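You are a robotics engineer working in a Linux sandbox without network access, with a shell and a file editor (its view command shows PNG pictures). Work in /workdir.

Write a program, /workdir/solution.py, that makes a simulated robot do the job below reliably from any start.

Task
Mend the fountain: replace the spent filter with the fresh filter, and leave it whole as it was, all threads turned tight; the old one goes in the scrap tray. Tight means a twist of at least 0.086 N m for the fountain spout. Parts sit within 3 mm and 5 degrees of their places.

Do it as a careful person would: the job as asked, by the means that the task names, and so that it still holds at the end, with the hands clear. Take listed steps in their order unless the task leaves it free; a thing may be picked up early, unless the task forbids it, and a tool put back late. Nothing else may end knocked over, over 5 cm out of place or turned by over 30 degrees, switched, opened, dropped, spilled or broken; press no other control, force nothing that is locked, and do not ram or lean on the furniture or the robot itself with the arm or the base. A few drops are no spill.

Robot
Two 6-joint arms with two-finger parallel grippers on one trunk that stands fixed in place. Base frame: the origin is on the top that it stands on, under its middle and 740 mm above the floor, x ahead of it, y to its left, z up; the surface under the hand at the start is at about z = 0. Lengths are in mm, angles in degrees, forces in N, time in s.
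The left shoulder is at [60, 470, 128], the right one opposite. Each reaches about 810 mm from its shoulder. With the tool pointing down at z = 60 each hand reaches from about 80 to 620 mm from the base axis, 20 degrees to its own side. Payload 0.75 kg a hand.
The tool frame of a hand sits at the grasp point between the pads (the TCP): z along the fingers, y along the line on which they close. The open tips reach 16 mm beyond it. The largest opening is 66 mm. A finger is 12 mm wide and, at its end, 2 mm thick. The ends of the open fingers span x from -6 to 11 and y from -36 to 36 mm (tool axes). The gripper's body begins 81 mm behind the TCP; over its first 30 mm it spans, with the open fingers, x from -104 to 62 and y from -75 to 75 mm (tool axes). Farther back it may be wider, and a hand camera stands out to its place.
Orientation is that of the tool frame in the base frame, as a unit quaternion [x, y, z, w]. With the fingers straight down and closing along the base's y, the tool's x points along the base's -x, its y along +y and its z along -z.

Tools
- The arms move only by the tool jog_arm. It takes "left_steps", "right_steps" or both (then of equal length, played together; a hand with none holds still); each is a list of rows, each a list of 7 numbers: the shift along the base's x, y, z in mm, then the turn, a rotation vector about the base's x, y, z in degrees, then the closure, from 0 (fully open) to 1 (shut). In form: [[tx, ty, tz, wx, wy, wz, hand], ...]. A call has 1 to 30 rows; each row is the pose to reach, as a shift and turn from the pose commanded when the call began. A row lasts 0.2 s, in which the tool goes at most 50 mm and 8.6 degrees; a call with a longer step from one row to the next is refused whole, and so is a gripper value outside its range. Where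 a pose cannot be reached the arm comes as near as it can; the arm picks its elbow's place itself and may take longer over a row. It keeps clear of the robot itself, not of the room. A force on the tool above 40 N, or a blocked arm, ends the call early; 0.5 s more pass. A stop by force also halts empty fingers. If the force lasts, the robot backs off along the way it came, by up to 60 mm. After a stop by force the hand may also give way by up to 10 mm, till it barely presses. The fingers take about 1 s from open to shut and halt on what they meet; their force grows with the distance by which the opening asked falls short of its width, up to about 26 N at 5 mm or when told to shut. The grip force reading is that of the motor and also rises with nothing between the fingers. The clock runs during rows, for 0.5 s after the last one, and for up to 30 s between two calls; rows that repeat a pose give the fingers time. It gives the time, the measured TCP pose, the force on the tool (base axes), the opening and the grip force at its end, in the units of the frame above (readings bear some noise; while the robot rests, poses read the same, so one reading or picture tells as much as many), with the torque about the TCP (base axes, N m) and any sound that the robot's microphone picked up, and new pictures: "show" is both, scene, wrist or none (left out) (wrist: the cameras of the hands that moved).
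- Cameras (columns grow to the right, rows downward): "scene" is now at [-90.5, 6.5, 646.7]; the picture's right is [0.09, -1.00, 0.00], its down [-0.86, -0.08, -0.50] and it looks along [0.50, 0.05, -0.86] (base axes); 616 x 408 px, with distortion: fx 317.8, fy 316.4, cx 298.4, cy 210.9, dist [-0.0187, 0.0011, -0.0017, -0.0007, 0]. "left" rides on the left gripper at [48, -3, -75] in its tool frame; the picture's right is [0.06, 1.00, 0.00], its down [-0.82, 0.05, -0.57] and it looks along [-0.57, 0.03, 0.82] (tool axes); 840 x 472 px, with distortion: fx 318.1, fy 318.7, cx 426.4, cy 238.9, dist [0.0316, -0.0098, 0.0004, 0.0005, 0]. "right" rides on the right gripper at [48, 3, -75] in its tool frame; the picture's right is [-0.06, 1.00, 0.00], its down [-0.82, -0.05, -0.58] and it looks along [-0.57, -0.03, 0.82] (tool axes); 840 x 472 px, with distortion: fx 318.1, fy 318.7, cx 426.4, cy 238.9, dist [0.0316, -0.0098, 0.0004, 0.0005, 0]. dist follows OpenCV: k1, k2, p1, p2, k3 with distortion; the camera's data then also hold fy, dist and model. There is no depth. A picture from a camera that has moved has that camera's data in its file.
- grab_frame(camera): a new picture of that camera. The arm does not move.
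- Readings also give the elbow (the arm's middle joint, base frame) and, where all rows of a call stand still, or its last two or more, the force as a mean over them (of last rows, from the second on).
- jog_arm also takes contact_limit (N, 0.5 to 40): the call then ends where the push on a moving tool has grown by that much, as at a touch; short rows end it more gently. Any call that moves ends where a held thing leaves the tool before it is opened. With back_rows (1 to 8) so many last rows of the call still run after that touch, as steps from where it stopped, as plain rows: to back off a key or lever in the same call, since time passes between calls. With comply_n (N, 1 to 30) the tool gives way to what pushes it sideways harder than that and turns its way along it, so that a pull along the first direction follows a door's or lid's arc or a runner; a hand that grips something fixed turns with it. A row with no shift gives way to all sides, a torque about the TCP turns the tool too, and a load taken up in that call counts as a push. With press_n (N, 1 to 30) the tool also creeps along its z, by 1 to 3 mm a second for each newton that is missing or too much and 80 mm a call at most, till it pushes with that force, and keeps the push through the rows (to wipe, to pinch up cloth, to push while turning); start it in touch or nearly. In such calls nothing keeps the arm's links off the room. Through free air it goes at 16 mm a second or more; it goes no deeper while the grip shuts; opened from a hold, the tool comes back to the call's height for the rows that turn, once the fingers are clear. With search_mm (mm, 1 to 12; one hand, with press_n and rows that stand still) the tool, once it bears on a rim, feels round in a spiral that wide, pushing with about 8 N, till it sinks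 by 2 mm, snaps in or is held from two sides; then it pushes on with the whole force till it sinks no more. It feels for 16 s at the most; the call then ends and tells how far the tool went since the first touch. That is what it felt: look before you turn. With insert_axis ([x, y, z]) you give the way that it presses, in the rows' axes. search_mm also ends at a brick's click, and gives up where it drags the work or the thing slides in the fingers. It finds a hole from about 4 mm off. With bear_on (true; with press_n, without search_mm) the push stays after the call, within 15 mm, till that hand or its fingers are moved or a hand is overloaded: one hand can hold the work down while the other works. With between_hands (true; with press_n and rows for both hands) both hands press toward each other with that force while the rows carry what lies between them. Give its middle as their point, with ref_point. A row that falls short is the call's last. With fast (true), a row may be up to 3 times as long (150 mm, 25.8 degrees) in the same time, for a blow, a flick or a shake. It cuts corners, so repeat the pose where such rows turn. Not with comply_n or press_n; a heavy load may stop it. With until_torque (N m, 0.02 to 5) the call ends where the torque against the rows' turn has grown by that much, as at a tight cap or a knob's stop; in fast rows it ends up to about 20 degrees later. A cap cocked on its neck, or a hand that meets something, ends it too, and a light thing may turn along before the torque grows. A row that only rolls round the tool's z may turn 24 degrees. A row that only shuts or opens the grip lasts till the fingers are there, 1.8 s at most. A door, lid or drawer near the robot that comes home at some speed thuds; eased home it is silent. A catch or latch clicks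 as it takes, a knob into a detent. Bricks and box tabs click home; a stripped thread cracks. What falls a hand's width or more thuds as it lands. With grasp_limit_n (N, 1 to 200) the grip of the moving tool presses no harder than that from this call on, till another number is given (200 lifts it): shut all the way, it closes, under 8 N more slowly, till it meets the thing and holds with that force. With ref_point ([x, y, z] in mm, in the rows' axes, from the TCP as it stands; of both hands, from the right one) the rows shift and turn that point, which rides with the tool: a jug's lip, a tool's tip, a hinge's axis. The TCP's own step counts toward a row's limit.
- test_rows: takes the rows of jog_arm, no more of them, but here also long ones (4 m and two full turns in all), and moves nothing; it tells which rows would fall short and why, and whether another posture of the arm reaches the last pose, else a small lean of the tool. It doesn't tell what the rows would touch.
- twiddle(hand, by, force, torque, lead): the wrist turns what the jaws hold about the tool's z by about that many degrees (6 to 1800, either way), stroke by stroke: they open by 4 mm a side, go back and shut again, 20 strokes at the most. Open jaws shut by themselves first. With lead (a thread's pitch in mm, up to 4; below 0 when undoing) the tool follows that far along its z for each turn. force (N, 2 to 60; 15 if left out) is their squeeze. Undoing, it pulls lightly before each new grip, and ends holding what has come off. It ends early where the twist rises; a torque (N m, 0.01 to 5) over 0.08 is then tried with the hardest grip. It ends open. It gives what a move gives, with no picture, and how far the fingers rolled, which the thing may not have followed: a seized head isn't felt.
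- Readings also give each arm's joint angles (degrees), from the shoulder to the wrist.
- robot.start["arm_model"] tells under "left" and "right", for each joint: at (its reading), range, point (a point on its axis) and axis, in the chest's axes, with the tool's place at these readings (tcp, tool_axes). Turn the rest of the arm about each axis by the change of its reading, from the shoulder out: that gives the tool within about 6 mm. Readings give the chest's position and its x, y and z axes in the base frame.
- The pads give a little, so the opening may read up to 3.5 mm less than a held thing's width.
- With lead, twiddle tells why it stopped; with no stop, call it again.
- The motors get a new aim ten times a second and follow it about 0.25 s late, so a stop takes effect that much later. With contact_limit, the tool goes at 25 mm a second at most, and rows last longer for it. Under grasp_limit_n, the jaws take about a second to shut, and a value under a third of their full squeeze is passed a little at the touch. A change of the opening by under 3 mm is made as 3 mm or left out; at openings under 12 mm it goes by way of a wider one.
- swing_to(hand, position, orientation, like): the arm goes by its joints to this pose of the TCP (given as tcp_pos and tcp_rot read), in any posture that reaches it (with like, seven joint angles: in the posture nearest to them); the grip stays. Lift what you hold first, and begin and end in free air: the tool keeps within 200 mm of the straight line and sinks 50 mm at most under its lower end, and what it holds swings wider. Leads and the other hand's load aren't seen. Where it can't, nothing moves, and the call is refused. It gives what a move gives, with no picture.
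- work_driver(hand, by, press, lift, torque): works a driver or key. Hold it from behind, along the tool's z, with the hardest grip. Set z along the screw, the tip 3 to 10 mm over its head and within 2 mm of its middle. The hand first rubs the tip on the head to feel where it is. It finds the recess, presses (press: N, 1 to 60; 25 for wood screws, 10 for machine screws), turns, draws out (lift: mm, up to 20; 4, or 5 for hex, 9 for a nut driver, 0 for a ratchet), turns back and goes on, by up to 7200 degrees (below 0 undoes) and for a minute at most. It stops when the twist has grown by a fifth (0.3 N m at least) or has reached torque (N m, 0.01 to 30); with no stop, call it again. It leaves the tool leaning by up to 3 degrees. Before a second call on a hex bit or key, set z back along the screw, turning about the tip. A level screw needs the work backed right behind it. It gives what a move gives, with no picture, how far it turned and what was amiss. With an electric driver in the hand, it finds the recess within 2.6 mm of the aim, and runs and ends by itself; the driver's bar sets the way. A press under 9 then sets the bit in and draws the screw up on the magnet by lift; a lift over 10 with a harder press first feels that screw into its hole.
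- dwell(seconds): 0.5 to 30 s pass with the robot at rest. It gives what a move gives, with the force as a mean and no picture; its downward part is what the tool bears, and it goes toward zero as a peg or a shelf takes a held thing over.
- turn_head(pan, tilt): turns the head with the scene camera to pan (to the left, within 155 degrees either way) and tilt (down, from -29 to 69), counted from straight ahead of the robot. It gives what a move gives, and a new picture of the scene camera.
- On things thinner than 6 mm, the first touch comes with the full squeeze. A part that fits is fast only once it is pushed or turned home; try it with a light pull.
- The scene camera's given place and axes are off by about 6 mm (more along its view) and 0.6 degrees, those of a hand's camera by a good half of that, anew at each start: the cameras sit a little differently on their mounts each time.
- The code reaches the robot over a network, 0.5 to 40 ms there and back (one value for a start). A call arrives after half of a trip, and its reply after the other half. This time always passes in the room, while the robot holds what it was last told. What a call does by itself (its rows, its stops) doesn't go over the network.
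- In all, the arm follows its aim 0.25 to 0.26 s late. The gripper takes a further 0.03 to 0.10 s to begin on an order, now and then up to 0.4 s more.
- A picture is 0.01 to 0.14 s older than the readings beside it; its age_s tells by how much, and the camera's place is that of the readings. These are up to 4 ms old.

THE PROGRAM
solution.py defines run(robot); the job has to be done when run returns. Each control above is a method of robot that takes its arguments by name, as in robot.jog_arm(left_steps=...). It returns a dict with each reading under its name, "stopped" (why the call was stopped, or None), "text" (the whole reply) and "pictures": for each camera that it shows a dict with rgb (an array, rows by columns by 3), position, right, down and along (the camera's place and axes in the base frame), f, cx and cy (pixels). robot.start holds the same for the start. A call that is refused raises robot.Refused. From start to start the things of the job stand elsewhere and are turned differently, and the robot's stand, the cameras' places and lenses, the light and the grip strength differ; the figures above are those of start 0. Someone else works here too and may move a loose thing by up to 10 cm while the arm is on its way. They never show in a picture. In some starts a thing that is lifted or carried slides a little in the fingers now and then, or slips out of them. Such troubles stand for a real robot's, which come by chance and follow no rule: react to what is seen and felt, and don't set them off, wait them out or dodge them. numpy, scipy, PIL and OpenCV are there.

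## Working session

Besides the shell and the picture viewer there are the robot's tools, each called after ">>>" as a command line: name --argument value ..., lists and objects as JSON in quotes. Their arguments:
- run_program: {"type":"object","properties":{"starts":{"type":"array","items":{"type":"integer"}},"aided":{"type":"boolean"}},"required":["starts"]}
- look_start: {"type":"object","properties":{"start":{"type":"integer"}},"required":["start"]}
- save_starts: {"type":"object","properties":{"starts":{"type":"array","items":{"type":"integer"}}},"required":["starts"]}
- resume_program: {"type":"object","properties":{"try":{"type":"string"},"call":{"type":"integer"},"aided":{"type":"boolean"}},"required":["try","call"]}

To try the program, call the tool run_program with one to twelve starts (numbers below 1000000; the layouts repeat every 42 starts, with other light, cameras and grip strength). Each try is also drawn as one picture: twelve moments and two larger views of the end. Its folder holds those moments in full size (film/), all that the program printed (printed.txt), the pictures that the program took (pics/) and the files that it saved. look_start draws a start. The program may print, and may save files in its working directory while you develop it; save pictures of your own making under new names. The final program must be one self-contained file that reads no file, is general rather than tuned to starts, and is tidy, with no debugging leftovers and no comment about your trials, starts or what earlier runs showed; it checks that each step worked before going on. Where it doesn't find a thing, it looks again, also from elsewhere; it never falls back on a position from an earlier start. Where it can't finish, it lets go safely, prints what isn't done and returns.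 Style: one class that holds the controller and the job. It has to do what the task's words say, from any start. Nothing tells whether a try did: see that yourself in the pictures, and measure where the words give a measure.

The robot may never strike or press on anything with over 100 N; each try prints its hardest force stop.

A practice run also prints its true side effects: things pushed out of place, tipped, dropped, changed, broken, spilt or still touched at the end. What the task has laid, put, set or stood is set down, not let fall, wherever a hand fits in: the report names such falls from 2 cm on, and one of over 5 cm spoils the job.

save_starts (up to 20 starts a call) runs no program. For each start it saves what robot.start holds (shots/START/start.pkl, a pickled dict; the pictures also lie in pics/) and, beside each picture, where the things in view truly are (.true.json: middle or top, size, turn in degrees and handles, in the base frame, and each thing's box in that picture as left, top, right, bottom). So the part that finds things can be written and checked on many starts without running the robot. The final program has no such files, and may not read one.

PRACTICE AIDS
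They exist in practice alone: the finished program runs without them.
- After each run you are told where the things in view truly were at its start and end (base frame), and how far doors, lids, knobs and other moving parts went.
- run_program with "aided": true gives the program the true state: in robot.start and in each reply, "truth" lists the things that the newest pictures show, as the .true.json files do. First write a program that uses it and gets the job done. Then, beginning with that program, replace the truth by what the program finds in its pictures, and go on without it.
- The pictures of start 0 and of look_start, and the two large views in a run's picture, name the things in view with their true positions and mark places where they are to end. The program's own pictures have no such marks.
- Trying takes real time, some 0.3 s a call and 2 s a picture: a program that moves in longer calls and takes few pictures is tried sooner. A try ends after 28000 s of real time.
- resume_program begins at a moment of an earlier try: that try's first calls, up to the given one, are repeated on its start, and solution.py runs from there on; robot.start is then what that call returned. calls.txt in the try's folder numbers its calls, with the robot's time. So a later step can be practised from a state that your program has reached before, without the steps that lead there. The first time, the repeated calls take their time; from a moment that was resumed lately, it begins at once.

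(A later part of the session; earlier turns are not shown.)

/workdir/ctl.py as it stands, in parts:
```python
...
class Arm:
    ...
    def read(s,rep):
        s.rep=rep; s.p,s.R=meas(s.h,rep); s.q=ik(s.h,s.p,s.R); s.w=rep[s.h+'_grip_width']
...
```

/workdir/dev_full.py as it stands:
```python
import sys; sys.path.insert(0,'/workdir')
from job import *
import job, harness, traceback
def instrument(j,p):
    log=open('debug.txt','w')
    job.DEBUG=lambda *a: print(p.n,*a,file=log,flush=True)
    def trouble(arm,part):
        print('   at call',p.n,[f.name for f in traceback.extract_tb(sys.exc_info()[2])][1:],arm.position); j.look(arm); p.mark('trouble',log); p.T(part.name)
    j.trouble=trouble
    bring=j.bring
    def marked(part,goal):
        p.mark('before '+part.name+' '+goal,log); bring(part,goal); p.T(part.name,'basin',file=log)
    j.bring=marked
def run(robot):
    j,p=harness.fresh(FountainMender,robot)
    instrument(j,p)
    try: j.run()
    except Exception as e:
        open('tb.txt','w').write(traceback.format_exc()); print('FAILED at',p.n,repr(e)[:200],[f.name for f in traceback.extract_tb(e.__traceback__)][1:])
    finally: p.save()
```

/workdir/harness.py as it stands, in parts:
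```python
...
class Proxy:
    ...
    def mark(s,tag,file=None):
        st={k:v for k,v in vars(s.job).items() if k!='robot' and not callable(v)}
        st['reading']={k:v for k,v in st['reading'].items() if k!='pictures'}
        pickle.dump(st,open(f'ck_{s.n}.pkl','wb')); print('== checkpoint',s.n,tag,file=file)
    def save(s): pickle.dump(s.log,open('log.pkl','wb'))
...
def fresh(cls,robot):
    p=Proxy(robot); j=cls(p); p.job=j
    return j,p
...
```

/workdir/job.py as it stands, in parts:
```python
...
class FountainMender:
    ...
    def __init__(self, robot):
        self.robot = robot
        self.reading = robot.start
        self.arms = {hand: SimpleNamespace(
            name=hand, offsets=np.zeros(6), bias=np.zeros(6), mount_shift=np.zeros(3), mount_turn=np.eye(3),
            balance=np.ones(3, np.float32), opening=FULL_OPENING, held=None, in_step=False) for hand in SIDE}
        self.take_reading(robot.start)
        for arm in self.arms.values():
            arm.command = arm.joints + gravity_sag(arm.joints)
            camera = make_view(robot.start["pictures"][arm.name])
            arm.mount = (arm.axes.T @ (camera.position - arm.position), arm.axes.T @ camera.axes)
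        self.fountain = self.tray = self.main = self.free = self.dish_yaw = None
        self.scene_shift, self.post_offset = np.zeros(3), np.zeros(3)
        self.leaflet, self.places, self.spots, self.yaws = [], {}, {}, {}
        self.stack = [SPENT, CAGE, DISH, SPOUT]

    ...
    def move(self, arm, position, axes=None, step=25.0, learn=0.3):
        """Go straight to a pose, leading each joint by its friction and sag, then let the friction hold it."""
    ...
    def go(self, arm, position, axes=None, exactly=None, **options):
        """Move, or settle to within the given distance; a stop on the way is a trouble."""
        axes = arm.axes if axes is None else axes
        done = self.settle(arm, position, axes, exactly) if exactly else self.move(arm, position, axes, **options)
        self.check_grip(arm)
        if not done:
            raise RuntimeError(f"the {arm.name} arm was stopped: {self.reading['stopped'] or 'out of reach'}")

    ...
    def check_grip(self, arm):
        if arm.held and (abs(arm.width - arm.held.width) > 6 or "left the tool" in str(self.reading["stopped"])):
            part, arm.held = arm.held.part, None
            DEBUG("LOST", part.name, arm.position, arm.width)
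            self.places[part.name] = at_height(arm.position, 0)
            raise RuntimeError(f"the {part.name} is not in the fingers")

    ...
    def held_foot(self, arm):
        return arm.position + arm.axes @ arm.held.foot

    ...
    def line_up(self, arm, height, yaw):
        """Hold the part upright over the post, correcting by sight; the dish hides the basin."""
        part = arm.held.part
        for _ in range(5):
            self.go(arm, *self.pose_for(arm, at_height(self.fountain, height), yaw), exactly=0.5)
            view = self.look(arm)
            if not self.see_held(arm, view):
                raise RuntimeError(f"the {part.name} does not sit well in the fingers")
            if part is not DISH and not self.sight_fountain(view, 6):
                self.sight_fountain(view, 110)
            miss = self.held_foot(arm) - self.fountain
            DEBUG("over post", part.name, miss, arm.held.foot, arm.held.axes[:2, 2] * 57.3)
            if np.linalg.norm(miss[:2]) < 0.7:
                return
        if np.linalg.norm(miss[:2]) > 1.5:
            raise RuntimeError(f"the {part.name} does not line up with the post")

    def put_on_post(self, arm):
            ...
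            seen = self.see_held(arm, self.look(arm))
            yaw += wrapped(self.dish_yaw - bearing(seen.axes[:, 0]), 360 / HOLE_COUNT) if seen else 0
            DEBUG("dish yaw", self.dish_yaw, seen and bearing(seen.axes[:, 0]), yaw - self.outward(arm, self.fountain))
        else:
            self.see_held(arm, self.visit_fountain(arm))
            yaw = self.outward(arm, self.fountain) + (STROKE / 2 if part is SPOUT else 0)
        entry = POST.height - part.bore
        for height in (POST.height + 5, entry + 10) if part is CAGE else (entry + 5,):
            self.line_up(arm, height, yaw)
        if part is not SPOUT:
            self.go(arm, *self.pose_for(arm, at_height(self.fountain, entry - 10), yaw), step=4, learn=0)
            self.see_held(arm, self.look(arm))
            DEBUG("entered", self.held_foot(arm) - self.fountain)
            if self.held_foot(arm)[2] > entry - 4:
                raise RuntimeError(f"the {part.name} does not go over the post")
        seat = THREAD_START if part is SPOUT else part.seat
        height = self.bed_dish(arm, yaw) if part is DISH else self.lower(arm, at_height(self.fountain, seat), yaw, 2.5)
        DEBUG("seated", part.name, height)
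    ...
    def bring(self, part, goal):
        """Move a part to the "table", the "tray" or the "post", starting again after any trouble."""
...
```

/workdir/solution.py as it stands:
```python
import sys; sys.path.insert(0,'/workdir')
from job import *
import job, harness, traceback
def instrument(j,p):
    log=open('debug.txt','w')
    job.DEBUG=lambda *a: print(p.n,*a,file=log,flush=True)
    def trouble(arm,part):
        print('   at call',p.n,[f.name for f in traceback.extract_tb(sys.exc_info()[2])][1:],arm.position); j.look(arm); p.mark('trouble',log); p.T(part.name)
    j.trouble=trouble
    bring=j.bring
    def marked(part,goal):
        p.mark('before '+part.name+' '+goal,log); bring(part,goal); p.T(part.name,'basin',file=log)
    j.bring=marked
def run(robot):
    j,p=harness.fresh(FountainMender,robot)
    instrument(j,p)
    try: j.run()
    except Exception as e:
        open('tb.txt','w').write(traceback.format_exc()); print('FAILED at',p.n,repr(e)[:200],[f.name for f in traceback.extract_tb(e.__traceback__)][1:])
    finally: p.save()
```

View /workdir/tmp/m.png

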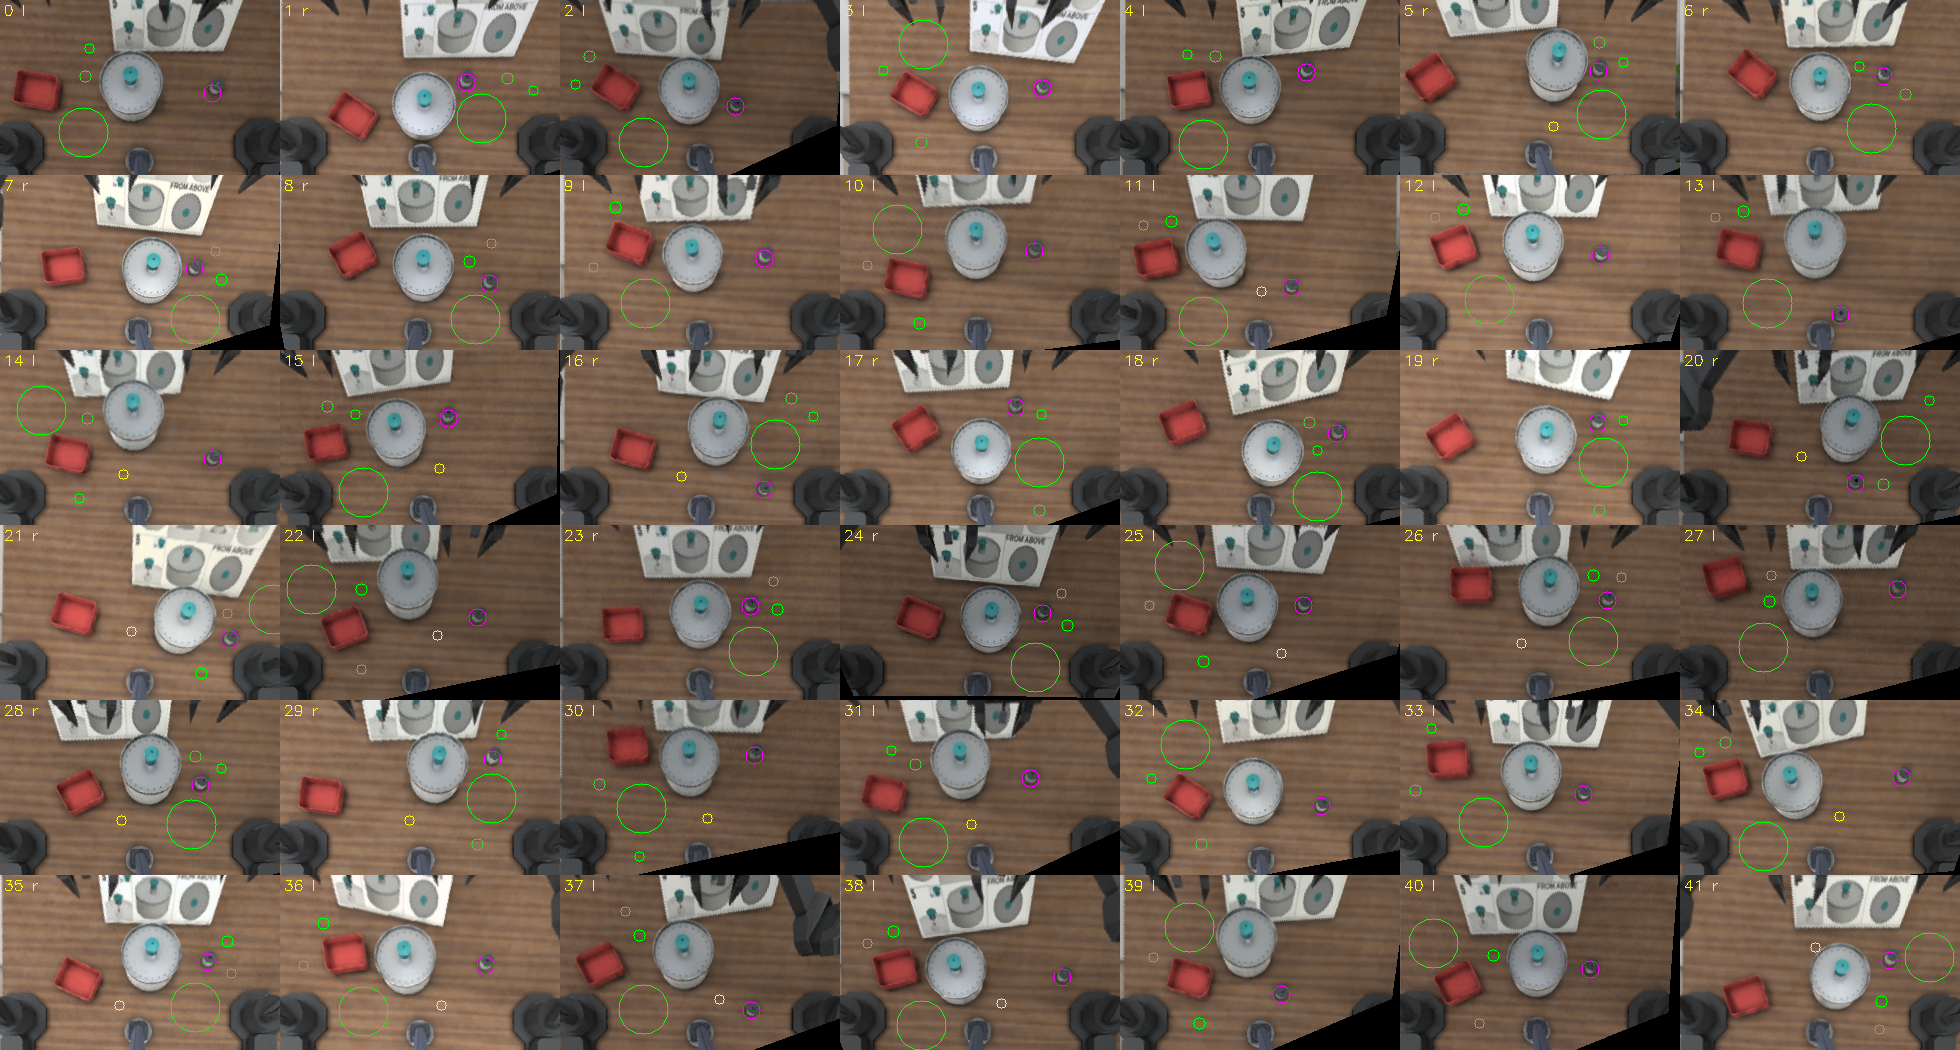

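```bash
cd /workdir && cp dev_full.py solution.py && rm -f runs/036_*/log.pkl
```

```text
(no output)
```

>>> run_program --starts '[43,49,50,51,52,53,54,55,56,57,58,59]' --aided true

```text
start 43: the program ran to its end; ended at 709 s after 517 calls; force stops 0; side effects: none; picture: runs/037_start43/film.png
truly, at the start (base frame, mm): fountain basin middle [167.0, -4.0, 61.0], turned -86.0 degrees; fresh filter middle [300.0, -168.0, 15.0], turned -25.0 degrees; drinking dish middle [167.0, -4.0, 97.0], turned -86.0 degrees; fountain spout middle [167.0, -4.0, 128.0], turned -86.0 degrees; scrap top [160.0, 259.0, 4.0], turned -123.0 degrees; leaflet middle [489.0, -140.0, 133.0], turned -90.0 degrees; scrap tray middle [160.0, 259.0, 18.0], turned -123.0 degrees
truly, at the end (base frame, mm): fountain basin middle [167.0, -4.0, 61.0], turned -86.0 degrees; fresh filter middle [167.0, -4.0, 55.0], turned 1.0 degrees; filter cage middle [167.0, -3.0, 58.0], turned -73.0 degrees; drinking dish middle [167.0, -4.0, 97.0], turned -91.0 degrees; fountain spout middle [167.0, -4.0, 128.0], turned 23.0 degrees; spent filter middle [162.0, 257.0, 19.0], turned -46.0 degrees; scrap top [160.0, 259.0, 4.0], turned -123.0 degrees; scrap tray middle [160.0, 259.0, 18.0], turned -123.0 degrees; leaflet middle [489.0, -140.0, 133.0], turned -90.0 degrees
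The fountain is whole again with the fresh filter; the spent one is in the tray.

start 49: the program ran to its end; ended at 625 s after 431 calls; force stops 0; side effects: none; picture: runs/037_start49/film.png
truly, at the start (base frame, mm): fountain basin middle [209.0, -44.0, 61.0], turned -61.0 degrees; fresh filter middle [259.0, -228.0, 15.0], turned -52.0 degrees; drinking dish middle [209.0, -44.0, 97.0], turned -61.0 degrees; fountain spout middle [209.0, -44.0, 128.0], turned -61.0 degrees; scrap top [249.0, 292.0, 4.0], turned -82.0 degrees; leaflet middle [508.0, -52.0, 133.0], turned -95.0 degrees; scrap tray middle [249.0, 292.0, 18.0], turned -82.0 degrees
truly, at the end (base frame, mm): fountain basin middle [208.0, -44.0, 61.0], turned -64.0 degrees; filter cage middle [208.0, -44.0, 58.0], turned -62.0 degrees; drinking dish middle [208.0, -44.0, 97.0], turned -65.0 degrees; fountain spout middle [208.0, -44.0, 128.0], turned 49.0 degrees; spent filter middle [250.0, 292.0, 19.0], turned 20.0 degrees; scrap top [249.0, 292.0, 4.0], turned -82.0 degrees; scrap tray middle [249.0, 292.0, 18.0], turned -82.0 degrees
The fountain is whole again with the fresh filter; the spent one is in the tray.

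start 50: the program ran to its end; ended at 609 s after 426 calls; force stops 0; side effects: none; picture: runs/037_start50/film.png
truly, at the start (base frame, mm): fountain basin middle [218.0, -19.0, 61.0], turned -44.0 degrees; fresh filter middle [204.0, -282.0, 15.0], turned 168.0 degrees; drinking dish middle [218.0, -19.0, 97.0], turned -44.0 degrees; fountain spout middle [218.0, -19.0, 128.0], turned -44.0 degrees; scrap top [297.0, 250.0, 4.0], turned -61.0 degrees; leaflet middle [520.0, -18.0, 133.0], turned -89.0 degrees; scrap tray middle [297.0, 250.0, 18.0], turned -61.0 degrees
truly, at the end (base frame, mm): fountain basin middle [216.0, -19.0, 61.0], turned -43.0 degrees; filter cage middle [216.0, -19.0, 58.0], turned -43.0 degrees; drinking dish middle [216.0, -19.0, 97.0], turned -42.0 degrees; fountain spout middle [216.0, -19.0, 128.0], turned 69.0 degrees; spent filter middle [296.0, 249.0, 19.0], turned 58.0 degrees; scrap top [297.0, 250.0, 4.0], turned -61.0 degrees; scrap tray middle [297.0, 250.0, 18.0], turned -61.0 degrees
The fountain is whole again with the fresh filter; the spent one is in the tray.

start 51: the program ran to its end; ended at 677 s after 470 calls; force stops 0; side effects: none; picture: runs/037_start51/film.png
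truly, at the start (base frame, mm): fountain basin middle [265.0, 23.0, 61.0], turned -44.0 degrees; fresh filter middle [313.0, -262.0, 15.0], turned 160.0 degrees; drinking dish middle [265.0, 23.0, 97.0], turned -44.0 degrees; fountain spout middle [265.0, 23.0, 128.0], turned -44.0 degrees; scrap top [354.0, 273.0, 4.0], turned -110.0 degrees; scrap tray middle [354.0, 273.0, 18.0], turned -110.0 degrees; leaflet middle [556.0, 6.0, 133.0], turned -89.0 degrees
truly, at the end (base frame, mm): fountain basin middle [260.0, 23.0, 61.0], turned -47.0 degrees; drinking dish middle [261.0, 23.0, 97.0], turned -47.0 degrees; fountain spout middle [260.0, 23.0, 128.0], turned 64.0 degrees; spent filter middle [356.0, 272.0, 19.0], turned 1.0 degrees; scrap top [354.0, 273.0, 4.0], turned -110.0 degrees; scrap tray middle [354.0, 273.0, 18.0], turned -110.0 degrees
The fountain is whole again with the fresh filter; the spent one is in the tray.

start 52: the program ran to its end; ended at 673 s after 458 calls; force stops 0; side effects: none; picture: runs/037_start52/film.png
truly, at the start (base frame, mm): fountain basin middle [301.0, 5.0, 61.0], turned -135.0 degrees; fresh filter middle [321.0, -225.0, 15.0], turned -123.0 degrees; drinking dish middle [301.0, 5.0, 97.0], turned -135.0 degrees; fountain spout middle [301.0, 5.0, 128.0], turned -135.0 degrees; scrap top [201.0, 269.0, 4.0], turned -101.0 degrees; scrap tray middle [201.0, 269.0, 18.0], turned -101.0 degrees; leaflet middle [594.0, 5.0, 133.0], turned -88.0 degrees
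truly, at the end (base frame, mm): fountain basin middle [296.0, 6.0, 61.0], turned -138.0 degrees; drinking dish middle [296.0, 6.0, 97.0], turned -138.0 degrees; fountain spout middle [296.0, 6.0, 128.0], turned -29.0 degrees; spent filter middle [200.0, 268.0, 19.0], turned -84.0 degrees; scrap top [201.0, 269.0, 4.0], turned -101.0 degrees; scrap tray middle [201.0, 269.0, 18.0], turned -101.0 degrees
Starting again with the fresh filter: it is no longer where it was.
   at call 209 ['take_from_table', 'pick', 'close_in'] [ 323.72 -224.7    60.94]
     T fresh filter [371.0, -240.0, 15.0] yaw -124.0 tilt 0 [0.0, 30.0]
The fountain is whole again with the fresh filter; the spent one is in the tray.

start 53: the program ran to its end; ended at 620 s after 439 calls; force stops 0; side effects: none; picture: runs/037_start53/film.png
truly, at the start (base frame, mm): fountain basin middle [278.0, 149.0, 61.0], turned -90.0 degrees; fresh filter middle [191.0, -130.0, 15.0], turned 86.0 degrees; drinking dish middle [278.0, 149.0, 97.0], turned -90.0 degrees; fountain spout middle [278.0, 149.0, 128.0], turned -90.0 degrees; scrap top [287.0, 395.0, 4.0], turned -78.0 degrees; scrap tray middle [287.0, 395.0, 18.0], turned -78.0 degrees; leaflet middle [553.0, 35.0, 133.0], turned -91.0 degrees
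truly, at the end (base frame, mm): fountain basin middle [279.0, 152.0, 61.0], turned -88.0 degrees; drinking dish middle [280.0, 152.0, 97.0], turned -88.0 degrees; fountain spout middle [279.0, 152.0, 128.0], turned 23.0 degrees; spent filter middle [287.0, 397.0, 19.0], turned -24.0 degrees; scrap top [287.0, 395.0, 4.0], turned -78.0 degrees; scrap tray middle [287.0, 395.0, 18.0], turned -78.0 degrees
The fountain is whole again with the fresh filter; the spent one is in the tray.

start 54: the program ran to its end; ended at 849 s after 604 calls; force stops 0; side effects: none; picture: runs/037_start54/film.png
truly, at the start (base frame, mm): fountain basin middle [300.0, 18.0, 61.0], turned -57.0 degrees; fresh filter middle [310.0, -247.0, 15.0], turned -18.0 degrees; drinking dish middle [300.0, 18.0, 97.0], turned -57.0 degrees; fountain spout middle [300.0, 18.0, 128.0], turned -57.0 degrees; scrap top [334.0, 325.0, 4.0], turned -69.0 degrees; leaflet middle [560.0, -25.0, 133.0], turned -91.0 degrees; scrap tray middle [334.0, 325.0, 18.0], turned -69.0 degrees
truly, at the end (base frame, mm): fountain basin middle [297.0, 19.0, 61.0], turned -59.0 degrees; drinking dish middle [298.0, 20.0, 97.0], turned -59.0 degrees; fountain spout middle [297.0, 19.0, 128.0], turned 53.0 degrees; spent filter middle [336.0, 323.0, 19.0], turned 33.0 degrees; scrap top [334.0, 325.0, 4.0], turned -69.0 degrees; scrap tray middle [334.0, 325.0, 18.0], turned -69.0 degrees
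Starting again with the dish: the dish does not line up with the post.
   at call 417 ['put_on_post', 'bed_dish', 'line_up'] [298.17   2.74 127.63]
     T drinking dish [300.0, 18.0, 110.0] yaw -58.0 tilt 0 [94.0, 126.0]
The fountain is whole again with the fresh filter; the spent one is in the tray.

start 55: the program ran to its end; ended at 692 s after 481 calls; force stops 0; side effects: none; picture: runs/037_start55/film.png
truly, at the start (base frame, mm): fountain basin middle [317.0, 21.0, 61.0], turned -49.0 degrees; fresh filter middle [82.0, -78.0, 15.0], turned -156.0 degrees; drinking dish middle [317.0, 21.0, 97.0], turned -49.0 degrees; fountain spout middle [317.0, 21.0, 128.0], turned -49.0 degrees; scrap top [329.0, 315.0, 4.0], turned -102.0 degrees; scrap tray middle [329.0, 315.0, 18.0], turned -102.0 degrees; leaflet middle [584.0, -10.0, 133.0], turned -87.0 degrees
truly, at the end (base frame, mm): fountain basin middle [315.0, 22.0, 61.0], turned -51.0 degrees; drinking dish middle [316.0, 21.0, 97.0], turned -51.0 degrees; fountain spout middle [315.0, 22.0, 128.0], turned 60.0 degrees; spent filter middle [329.0, 313.0, 19.0], turned 5.0 degrees; scrap top [329.0, 315.0, 4.0], turned -102.0 degrees; scrap tray middle [329.0, 315.0, 18.0], turned -102.0 degrees
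The fountain is whole again with the fresh filter; the spent one is in the tray.

start 56: the program ran to its end; ended at 723 s after 511 calls; force stops 0; side effects: none; picture: runs/037_start56/film.png
truly, at the start (base frame, mm): fountain basin middle [334.0, 14.0, 61.0], turned -89.0 degrees; fresh filter middle [208.0, -299.0, 15.0], turned 111.0 degrees; drinking dish middle [334.0, 14.0, 97.0], turned -89.0 degrees; fountain spout middle [334.0, 14.0, 128.0], turned -89.0 degrees; scrap top [217.0, 267.0, 4.0], turned -102.0 degrees; leaflet middle [560.0, 42.0, 133.0], turned -88.0 degrees; scrap tray middle [217.0, 267.0, 18.0], turned -102.0 degrees
truly, at the end (base frame, mm): fountain basin middle [338.0, 22.0, 61.0], turned -83.0 degrees; drinking dish middle [338.0, 22.0, 97.0], turned -83.0 degrees; fountain spout middle [338.0, 22.0, 128.0], turned 25.0 degrees; spent filter middle [218.0, 267.0, 19.0], turned -39.0 degrees; scrap top [217.0, 267.0, 4.0], turned -102.0 degrees; scrap tray middle [217.0, 267.0, 18.0], turned -102.0 degrees
The fountain is whole again with the fresh filter; the spent one is in the tray.

start 57: the program ran to its end; ended at 713 s after 504 calls; force stops 0; side effects: none; picture: runs/037_start57/film.png
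truly, at the start (base frame, mm): fountain basin middle [270.0, 94.0, 61.0], turned -130.0 degrees; fresh filter middle [376.0, -104.0, 15.0], turned 31.0 degrees; drinking dish middle [270.0, 94.0, 97.0], turned -130.0 degrees; fountain spout middle [270.0, 94.0, 128.0], turned -130.0 degrees; scrap top [267.0, 382.0, 4.0], turned -80.0 degrees; scrap tray middle [267.0, 382.0, 18.0], turned -80.0 degrees; leaflet middle [590.0, 104.0, 133.0], turned -83.0 degrees
truly, at the end (base frame, mm): fountain basin middle [269.0, 97.0, 61.0], turned -131.0 degrees; drinking dish middle [269.0, 98.0, 97.0], turned -131.0 degrees; fountain spout middle [269.0, 97.0, 128.0], turned -23.0 degrees; spent filter middle [269.0, 381.0, 19.0], turned -67.0 degrees; scrap top [267.0, 382.0, 4.0], turned -80.0 degrees; scrap tray middle [267.0, 382.0, 18.0], turned -80.0 degrees
   !! 180 jog_arm ['stopped in row 12 (left hand): the held thing left the tool; the commanded pose is now the measured one']
Starting again with the spent filter: the spent filter is not in the fingers.
   at call 180 ['take_from_post', 'go', 'check_grip'] [278.45  90.12 166.48]
     T spent filter [270.0, 95.0, 55.0] yaw -137.0 tilt 0 [40.0, 70.0]
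The fountain is whole again with the fresh filter; the spent one is in the tray.

start 58: the program ran to its end; ended at 661 s after 458 calls; force stops 0; side effects: none; picture: runs/037_start58/film.png
truly, at the start (base frame, mm): fountain basin middle [266.0, -57.0, 61.0], turned -123.0 degrees; fresh filter middle [81.0, -246.0, 15.0], turned 55.0 degrees; drinking dish middle [266.0, -57.0, 97.0], turned -123.0 degrees; fountain spout middle [266.0, -57.0, 128.0], turned -123.0 degrees; scrap top [229.0, 262.0, 4.0], turned -105.0 degrees; leaflet middle [544.0, -49.0, 133.0], turned -96.0 degrees; scrap tray middle [229.0, 262.0, 18.0], turned -105.0 degrees
truly, at the end (base frame, mm): fountain basin middle [266.0, -57.0, 61.0], turned -123.0 degrees; filter cage middle [265.0, -57.0, 58.0], turned -122.0 degrees; drinking dish middle [265.0, -57.0, 97.0], turned -123.0 degrees; fountain spout middle [266.0, -57.0, 128.0], turned -12.0 degrees; spent filter middle [228.0, 261.0, 19.0], turned 176.0 degrees; scrap top [229.0, 262.0, 4.0], turned -105.0 degrees; scrap tray middle [229.0, 262.0, 18.0], turned -105.0 degrees
The fountain is whole again with the fresh filter; the spent one is in the tray.

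start 59: the program ran to its end; ended at 627 s after 433 calls; force stops 0; side effects: none; picture: runs/037_start59/film.png
truly, at the start (base frame, mm): fountain basin middle [195.0, -1.0, 61.0], turned -78.0 degrees; fresh filter middle [414.0, -143.0, 15.0], turned -143.0 degrees; drinking dish middle [195.0, -1.0, 97.0], turned -78.0 degrees; fountain spout middle [195.0, -1.0, 128.0], turned -78.0 degrees; scrap top [316.0, 253.0, 4.0], turned -57.0 degrees; scrap tray middle [316.0, 253.0, 18.0], turned -57.0 degrees; leaflet middle [582.0, 96.0, 133.0], turned -88.0 degrees
truly, at the end (base frame, mm): fountain basin middle [196.0, 1.0, 61.0], turned -76.0 degrees; drinking dish middle [196.0, 0.0, 97.0], turned -76.0 degrees; fountain spout middle [196.0, 1.0, 128.0], turned 34.0 degrees; spent filter middle [316.0, 252.0, 19.0], turned 28.0 degrees; scrap top [316.0, 253.0, 4.0], turned -57.0 degrees; scrap tray middle [316.0, 253.0, 18.0], turned -57.0 degrees
The fountain is whole again with the fresh filter; the spent one is in the tray.
```

```bash
cd /workdir && cp job.py tmp/job_037.py; awk '/before dish post/{f=1} /before spout post/{f=0} f' runs/037_start54/debug.txt | cut -c1-150; echo; awk '/before dish post/{f=1} /before spout post/{f=0} f' runs/037_start43/debug.txt | cut -c1-150 | grep -v "over post"; grep -h twists runs/037_*/debug.txt | cut -c1-110
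```

```text
== checkpoint 340 before dish post
342 loose dish (array([148.33, 190.76,   0.52]), array([-0., -0.,  1.]), 1)
342 take dish [148.33 190.76   0.52] -72.44587913288605 55.03176901665057 None 0.0 None
355 dish yaw 0.3535787416139068 -58.539135619985565 -1.1072856384005263
360 over post dish [ -0.05  -0.24 118.69] [ 3.83  0.14 33.61] [-0.    0.11]
362 entered [ -1.28  -0.7  106.05]
373 over post dish [-1.68 -0.32 90.73] [ 3.83  0.12 33.61] [0.02 0.09]
384 over post dish [-1.48 -0.68 91.2 ] [ 3.84  0.12 33.64] [-0.04  0.07]
395 over post dish [-1.31 -0.69 91.92] [ 3.87  0.07 33.65] [-0.07  0.01]
406 over post dish [-1.32 -0.65 92.05] [ 3.87  0.07 33.65] [-0.07  0.01]
417 over post dish [-1.26 -0.89 93.98] [ 3.82  0.13 33.66] [-0.05  0.07]
== checkpoint 418 trouble
418 None
428 set down dish -3.7335386061035223
438 loose dish (array([150.24, 189.53,   0.41]), array([-0.,  0.,  1.]), 1)
438 take dish [150.24 189.53   0.41] -72.16563678413732 54.82695141086566 None 0.0 None
449 dish yaw 0.3535787416139068 -69.72652198350288 -4.919899274883221
457 over post dish [ -0.17   0.49 119.75] [ 3.63  0.1  33.38] [0.26 0.01]
459 entered [ -0.39   1.23 104.99]
464 over post dish [-0.27 -0.01 92.25] [ 3.63  0.08 33.39] [ 0.24 -0.  ]
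468 bed [ 0.42 -0.58 80.87] [-0.03  0.23  0.  ]
468 seated dish 80.86813875618071
473 seat dish (array([ 0., -0., 81.]), array([ 0.  , -0.  , -0.16]))
     T fountain basin [298.0, 18.0, 61.0] yaw -58.0 tilt 0 [0.0, 123.0]
     T drinking dish [298.0, 18.0, 97.0] yaw -58.0 tilt 0 [81.0, 112.0]

== checkpoint 320 before dish post
322 loose dish (array([ 169.6 , -245.28,    0.91]), array([ 0., -0.,  1.]), 1)
322 take dish [ 169.6  -245.28    0.91] 64.00079442073624 55.828558509473964 None 0.0 None
334 dish yaw 3.0405055334664004 76.05083356847375 1.9896719649926524
339 entered [ -1.04  -0.93 105.49]
347 bed [ 0.37  0.99 83.66] [-0.28 -1.47  0.  ]
355 bed [ 0.68  1.65 83.39] [-0.32 -1.39  0.  ]
366 bed [ 0.03  0.25 84.18] [-0.3  -1.76  0.  ]
375 bed [ 0.07 -0.48 84.24] [0.18 1.65 0.  ]
384 bed [ 0.16  0.34 84.47] [-0.53 -1.69  0.  ]
397 bed [ 0.42  0.92 83.78] [-0.39 -1.47  0.  ]
397 seated dish 83.77873748771687
402 seat dish (array([-1.11, -0.42, 81.2 ]), array([ 0.02, -0.01, -1.69]))
     T fountain basin [167.0, -4.0, 61.0] yaw -86.0 tilt 0 [0.0, 123.0]
     T drinking dish [167.0, -4.0, 97.0] yaw -91.0 tilt 0 [81.0, 112.0]
511 twists [0.08 0.12 0.14 0.11 0.15 0.25 0.32 0.38] after 1091.0
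425 twists [0.08 0.1  0.11 0.05 0.12 0.2  0.32 0.35] after 1089.5
420 twists [0.14 0.11 0.11 0.09 0.11 0.21 0.25 0.4 ] after 1091.0
464 twists [0.14 0.12 0.08 0.1  0.12 0.18 0.28 0.39] after 1092.5
452 twists [0.13 0.1  0.11 0.11 0.13 0.21 0.34 0.4 ] after 1092.5
433 twists [0.12 0.11 0.1  0.09 0.13 0.13 0.23 0.37] after 1086.5
598 twists [0.11 0.1  0.14 0.08 0.14 0.24 0.28 0.35] after 1094.0
475 twists [0.13 0.09 0.06 0.11 0.18 0.24 0.29 0.38] after 1092.5
505 twists [0.12 0.12 0.13 0.11 0.15 0.25 0.3  0.42] after 1088.0
498 twists [0.14 0.1  0.11 0.11 0.17 0.22 0.26 0.34] after 1092.5
452 twists [0.1  0.1  0.07 0.09 0.14 0.22 0.27 0.38] after 1091.0
427 twists [0.12 0.12 0.11 0.09 0.13 0.22 0.31 0.38] after 1088.0
```

```bash
cd /workdir && for d in runs/028_* runs/036_start46 runs/037_*; do echo -n "$(basename $d | sed 's/start//'):$(grep ' bed ' $d/debug.txt | sed -E 's/.*bed \[ *[^ ]+ +[^ ]+ +([0-9.]+) *\].*/\1/' | xargs printf '%.0f,') "; done; echo; grep -h "seat dish" runs/028_*/debug.txt runs/037_*/debug.txt | sed -E 's/array//g' | cut -c1-80; grep -h "over post" runs/037_*/debug.txt | awk '{print $4}' | sort | uniq -c
```

```text
028_21:81, 028_30:81, 028_40:83,81, 028_42:81, 028_43:0, 028_44:81, 028_45:83,81, 028_47:81, 028_48:82, 028_63:81, 028_72:81, 028_9:81, 036_46:81, 037_43:84,83,84,84,84,84, 037_49:81, 037_50:81, 037_51:81, 037_52:81, 037_53:81, 037_54:81, 037_55:81, 037_56:82,82, 037_57:81, 037_58:81, 037_59:81, 
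321 seat dish (([ 0.34,  0.94, 80.99]), ([ 0.13,  0.03, -7.02]))
361 seat dish (([-0.23, -0.27, 81.04]), ([0.04, 0.03, 4.71]))
353 seat dish (([-0.18, -0.62, 81.11]), ([ 0.09,  0.15, -2.77]))
306 seat dish (([-0.53, -0.31, 81.13]), ([ 0.07, -0.07, -6.69]))
303 seat dish (([ 0.09, -1.35, 81.12]), ([ 0.08,  0.05, -6.56]))
329 seat dish (([ 0.68, -0.85, 81.07]), ([-0.01,  0.06, -6.21]))
340 seat dish (([ 0.54,  1.06, 80.7 ]), ([-0.11, -0.06,  3.43]))
358 seat dish (([-0.42,  0.19, 80.93]), ([ 0.08, -0.06, -6.2 ]))
317 seat dish (([ 0.3 ,  0.4 , 81.14]), ([ 0.03,  0.16, -7.01]))
379 seat dish (([ 0.31, -0.25, 81.03]), ([ 0.13, -0.05,  5.41]))
352 seat dish (([ 0.47, -0.48, 81.08]), ([-0.03,  0.05,  0.88]))
402 seat dish (([-1.11, -0.42, 81.2 ]), ([ 0.02, -0.01, -1.69]))
321 seat dish (([-0.31,  2.8 , 80.85]), ([ 0.  ,  0.08, -2.58]))
305 seat dish (([ 0.2 ,  0.68, 80.94]), ([-0.04, -0.03,  1.71]))
345 seat dish (([ 0.95, -1.49, 80.97]), ([-0.05, -0.05,  1.69]))
330 seat dish (([ 0.,  0., 81.]), ([ 0.  ,  0.  , -0.29]))
331 seat dish (([ 1.13, -1.32, 81.02]), ([ 0.01,  0.05, -0.96]))
473 seat dish (([ 0., -0., 81.]), ([ 0.  , -0.  , -0.16]))
348 seat dish (([ 0.69, -0.7 , 81.09]), ([-0.09, -0.01, -4.19]))
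382 seat dish (([ 1.06, -1.14, 81.22]), ([ 0.07, -0.08,  3.89]))
369 seat dish (([ 0.47, -0.64, 81.11]), ([ 0.1 , -0.07,  3.33]))
341 seat dish (([ 0.,  0., 81.]), ([ 0.  ,  0.  , -3.03]))
315 seat dish (([ 0.45, -0.55, 81.03]), ([-0.08,  0.09, -2.27]))
     31 cage
     36 dish
     23 fresh
     16 spout
```

```bash
cd /workdir && python - <<'EOF'
s=open('job.py').read()
s=s.replace('''        """Hold the part upright over the post, correcting by sight; the dish hides the basin."""
''','''        """Hold the part upright over the post, correcting by sight; True if it is well centred then."""
''')
s=s.replace('''            if np.linalg.norm(miss[:2]) < 0.7:
                return
        if np.linalg.norm(miss[:2]) > 1.5:
            raise RuntimeError(f"the {part.name} does not line up with the post")
''','''            if np.linalg.norm(miss[:2]) < 0.7:
                break
        return np.linalg.norm(miss[:2]) < 1.5
''')
s=s.replace('''            self.line_up(arm, height, yaw)
''','''            if not self.line_up(arm, height, yaw):
                raise RuntimeError(f"the {part.name} does not line up with the post")
''')
open('job.py','w').write(s)
EOF
cat > dev_fault.py <<'EOF'
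# full run with slips put in on purpose (fingers opened in mid-carry)
import sys; sys.path.insert(0,'/workdir')
from job import *
import job, harness, traceback, dev_full
COUNT=2
def inject(j,p,rng,which):
    st=SimpleNamespace(k=-1,left=None); bring,go=j.bring,j.go
    def bring2(part,goal):
        st.k+=1; st.left=rng.uniform(60,480) if st.k in which else None; bring(part,goal)
    def go2(arm,position,axes=None,**o):
        if arm.held and st.left is not None and arm.held.part not in j.stack:
            d=np.linalg.norm(position-arm.position)
            if d>st.left:
                u=(position-arm.position)/d; a=arm.position+u*st.left; st.left=None
                if j.held_foot(arm)[2]+u[2]*np.linalg.norm(a-arm.position)>45 or True:
                    j.move(arm,a); name=arm.held.part.name; arm.opening=min(arm.width+14,66); j.move(arm,a+u*[1,1,0.2]*25)
                    print('SLIP',p.n,name,a.round(),'from post',round(np.linalg.norm((a-j.fountain)[:2]))); j.check_grip(arm)
            else: st.left-=d
        go(arm,position,axes,**o)
    j.bring,j.go=bring2,go2
def run(robot):
    j,p=harness.fresh(FountainMender,robot); dev_full.instrument(j,p)
    j.trouble=lambda arm,part: (print('   at',p.n,[f.name for f in traceback.extract_tb(sys.exc_info()[2])][1:4]),p.mark('trouble',open('ck.txt','a')))[0]
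    rng=np.random.default_rng(int(abs(np.sum(robot.start['pictures']['scene']['rgb'][::7,::7].astype(int)))))
    inject(j,p,rng,rng.choice(8,COUNT,replace=False))
    try: j.run()
    except Exception as e:
        open('tb.txt','w').write(traceback.format_exc()); print('FAILED at',p.n,repr(e)[:200],[f.name for f in traceback.extract_tb(e.__traceback__)][1:])
    finally: p.save()
EOF
cp dev_fault.py solution.py; rm -f runs/037_start5*/log.pkl
```

```text
(no output)
```

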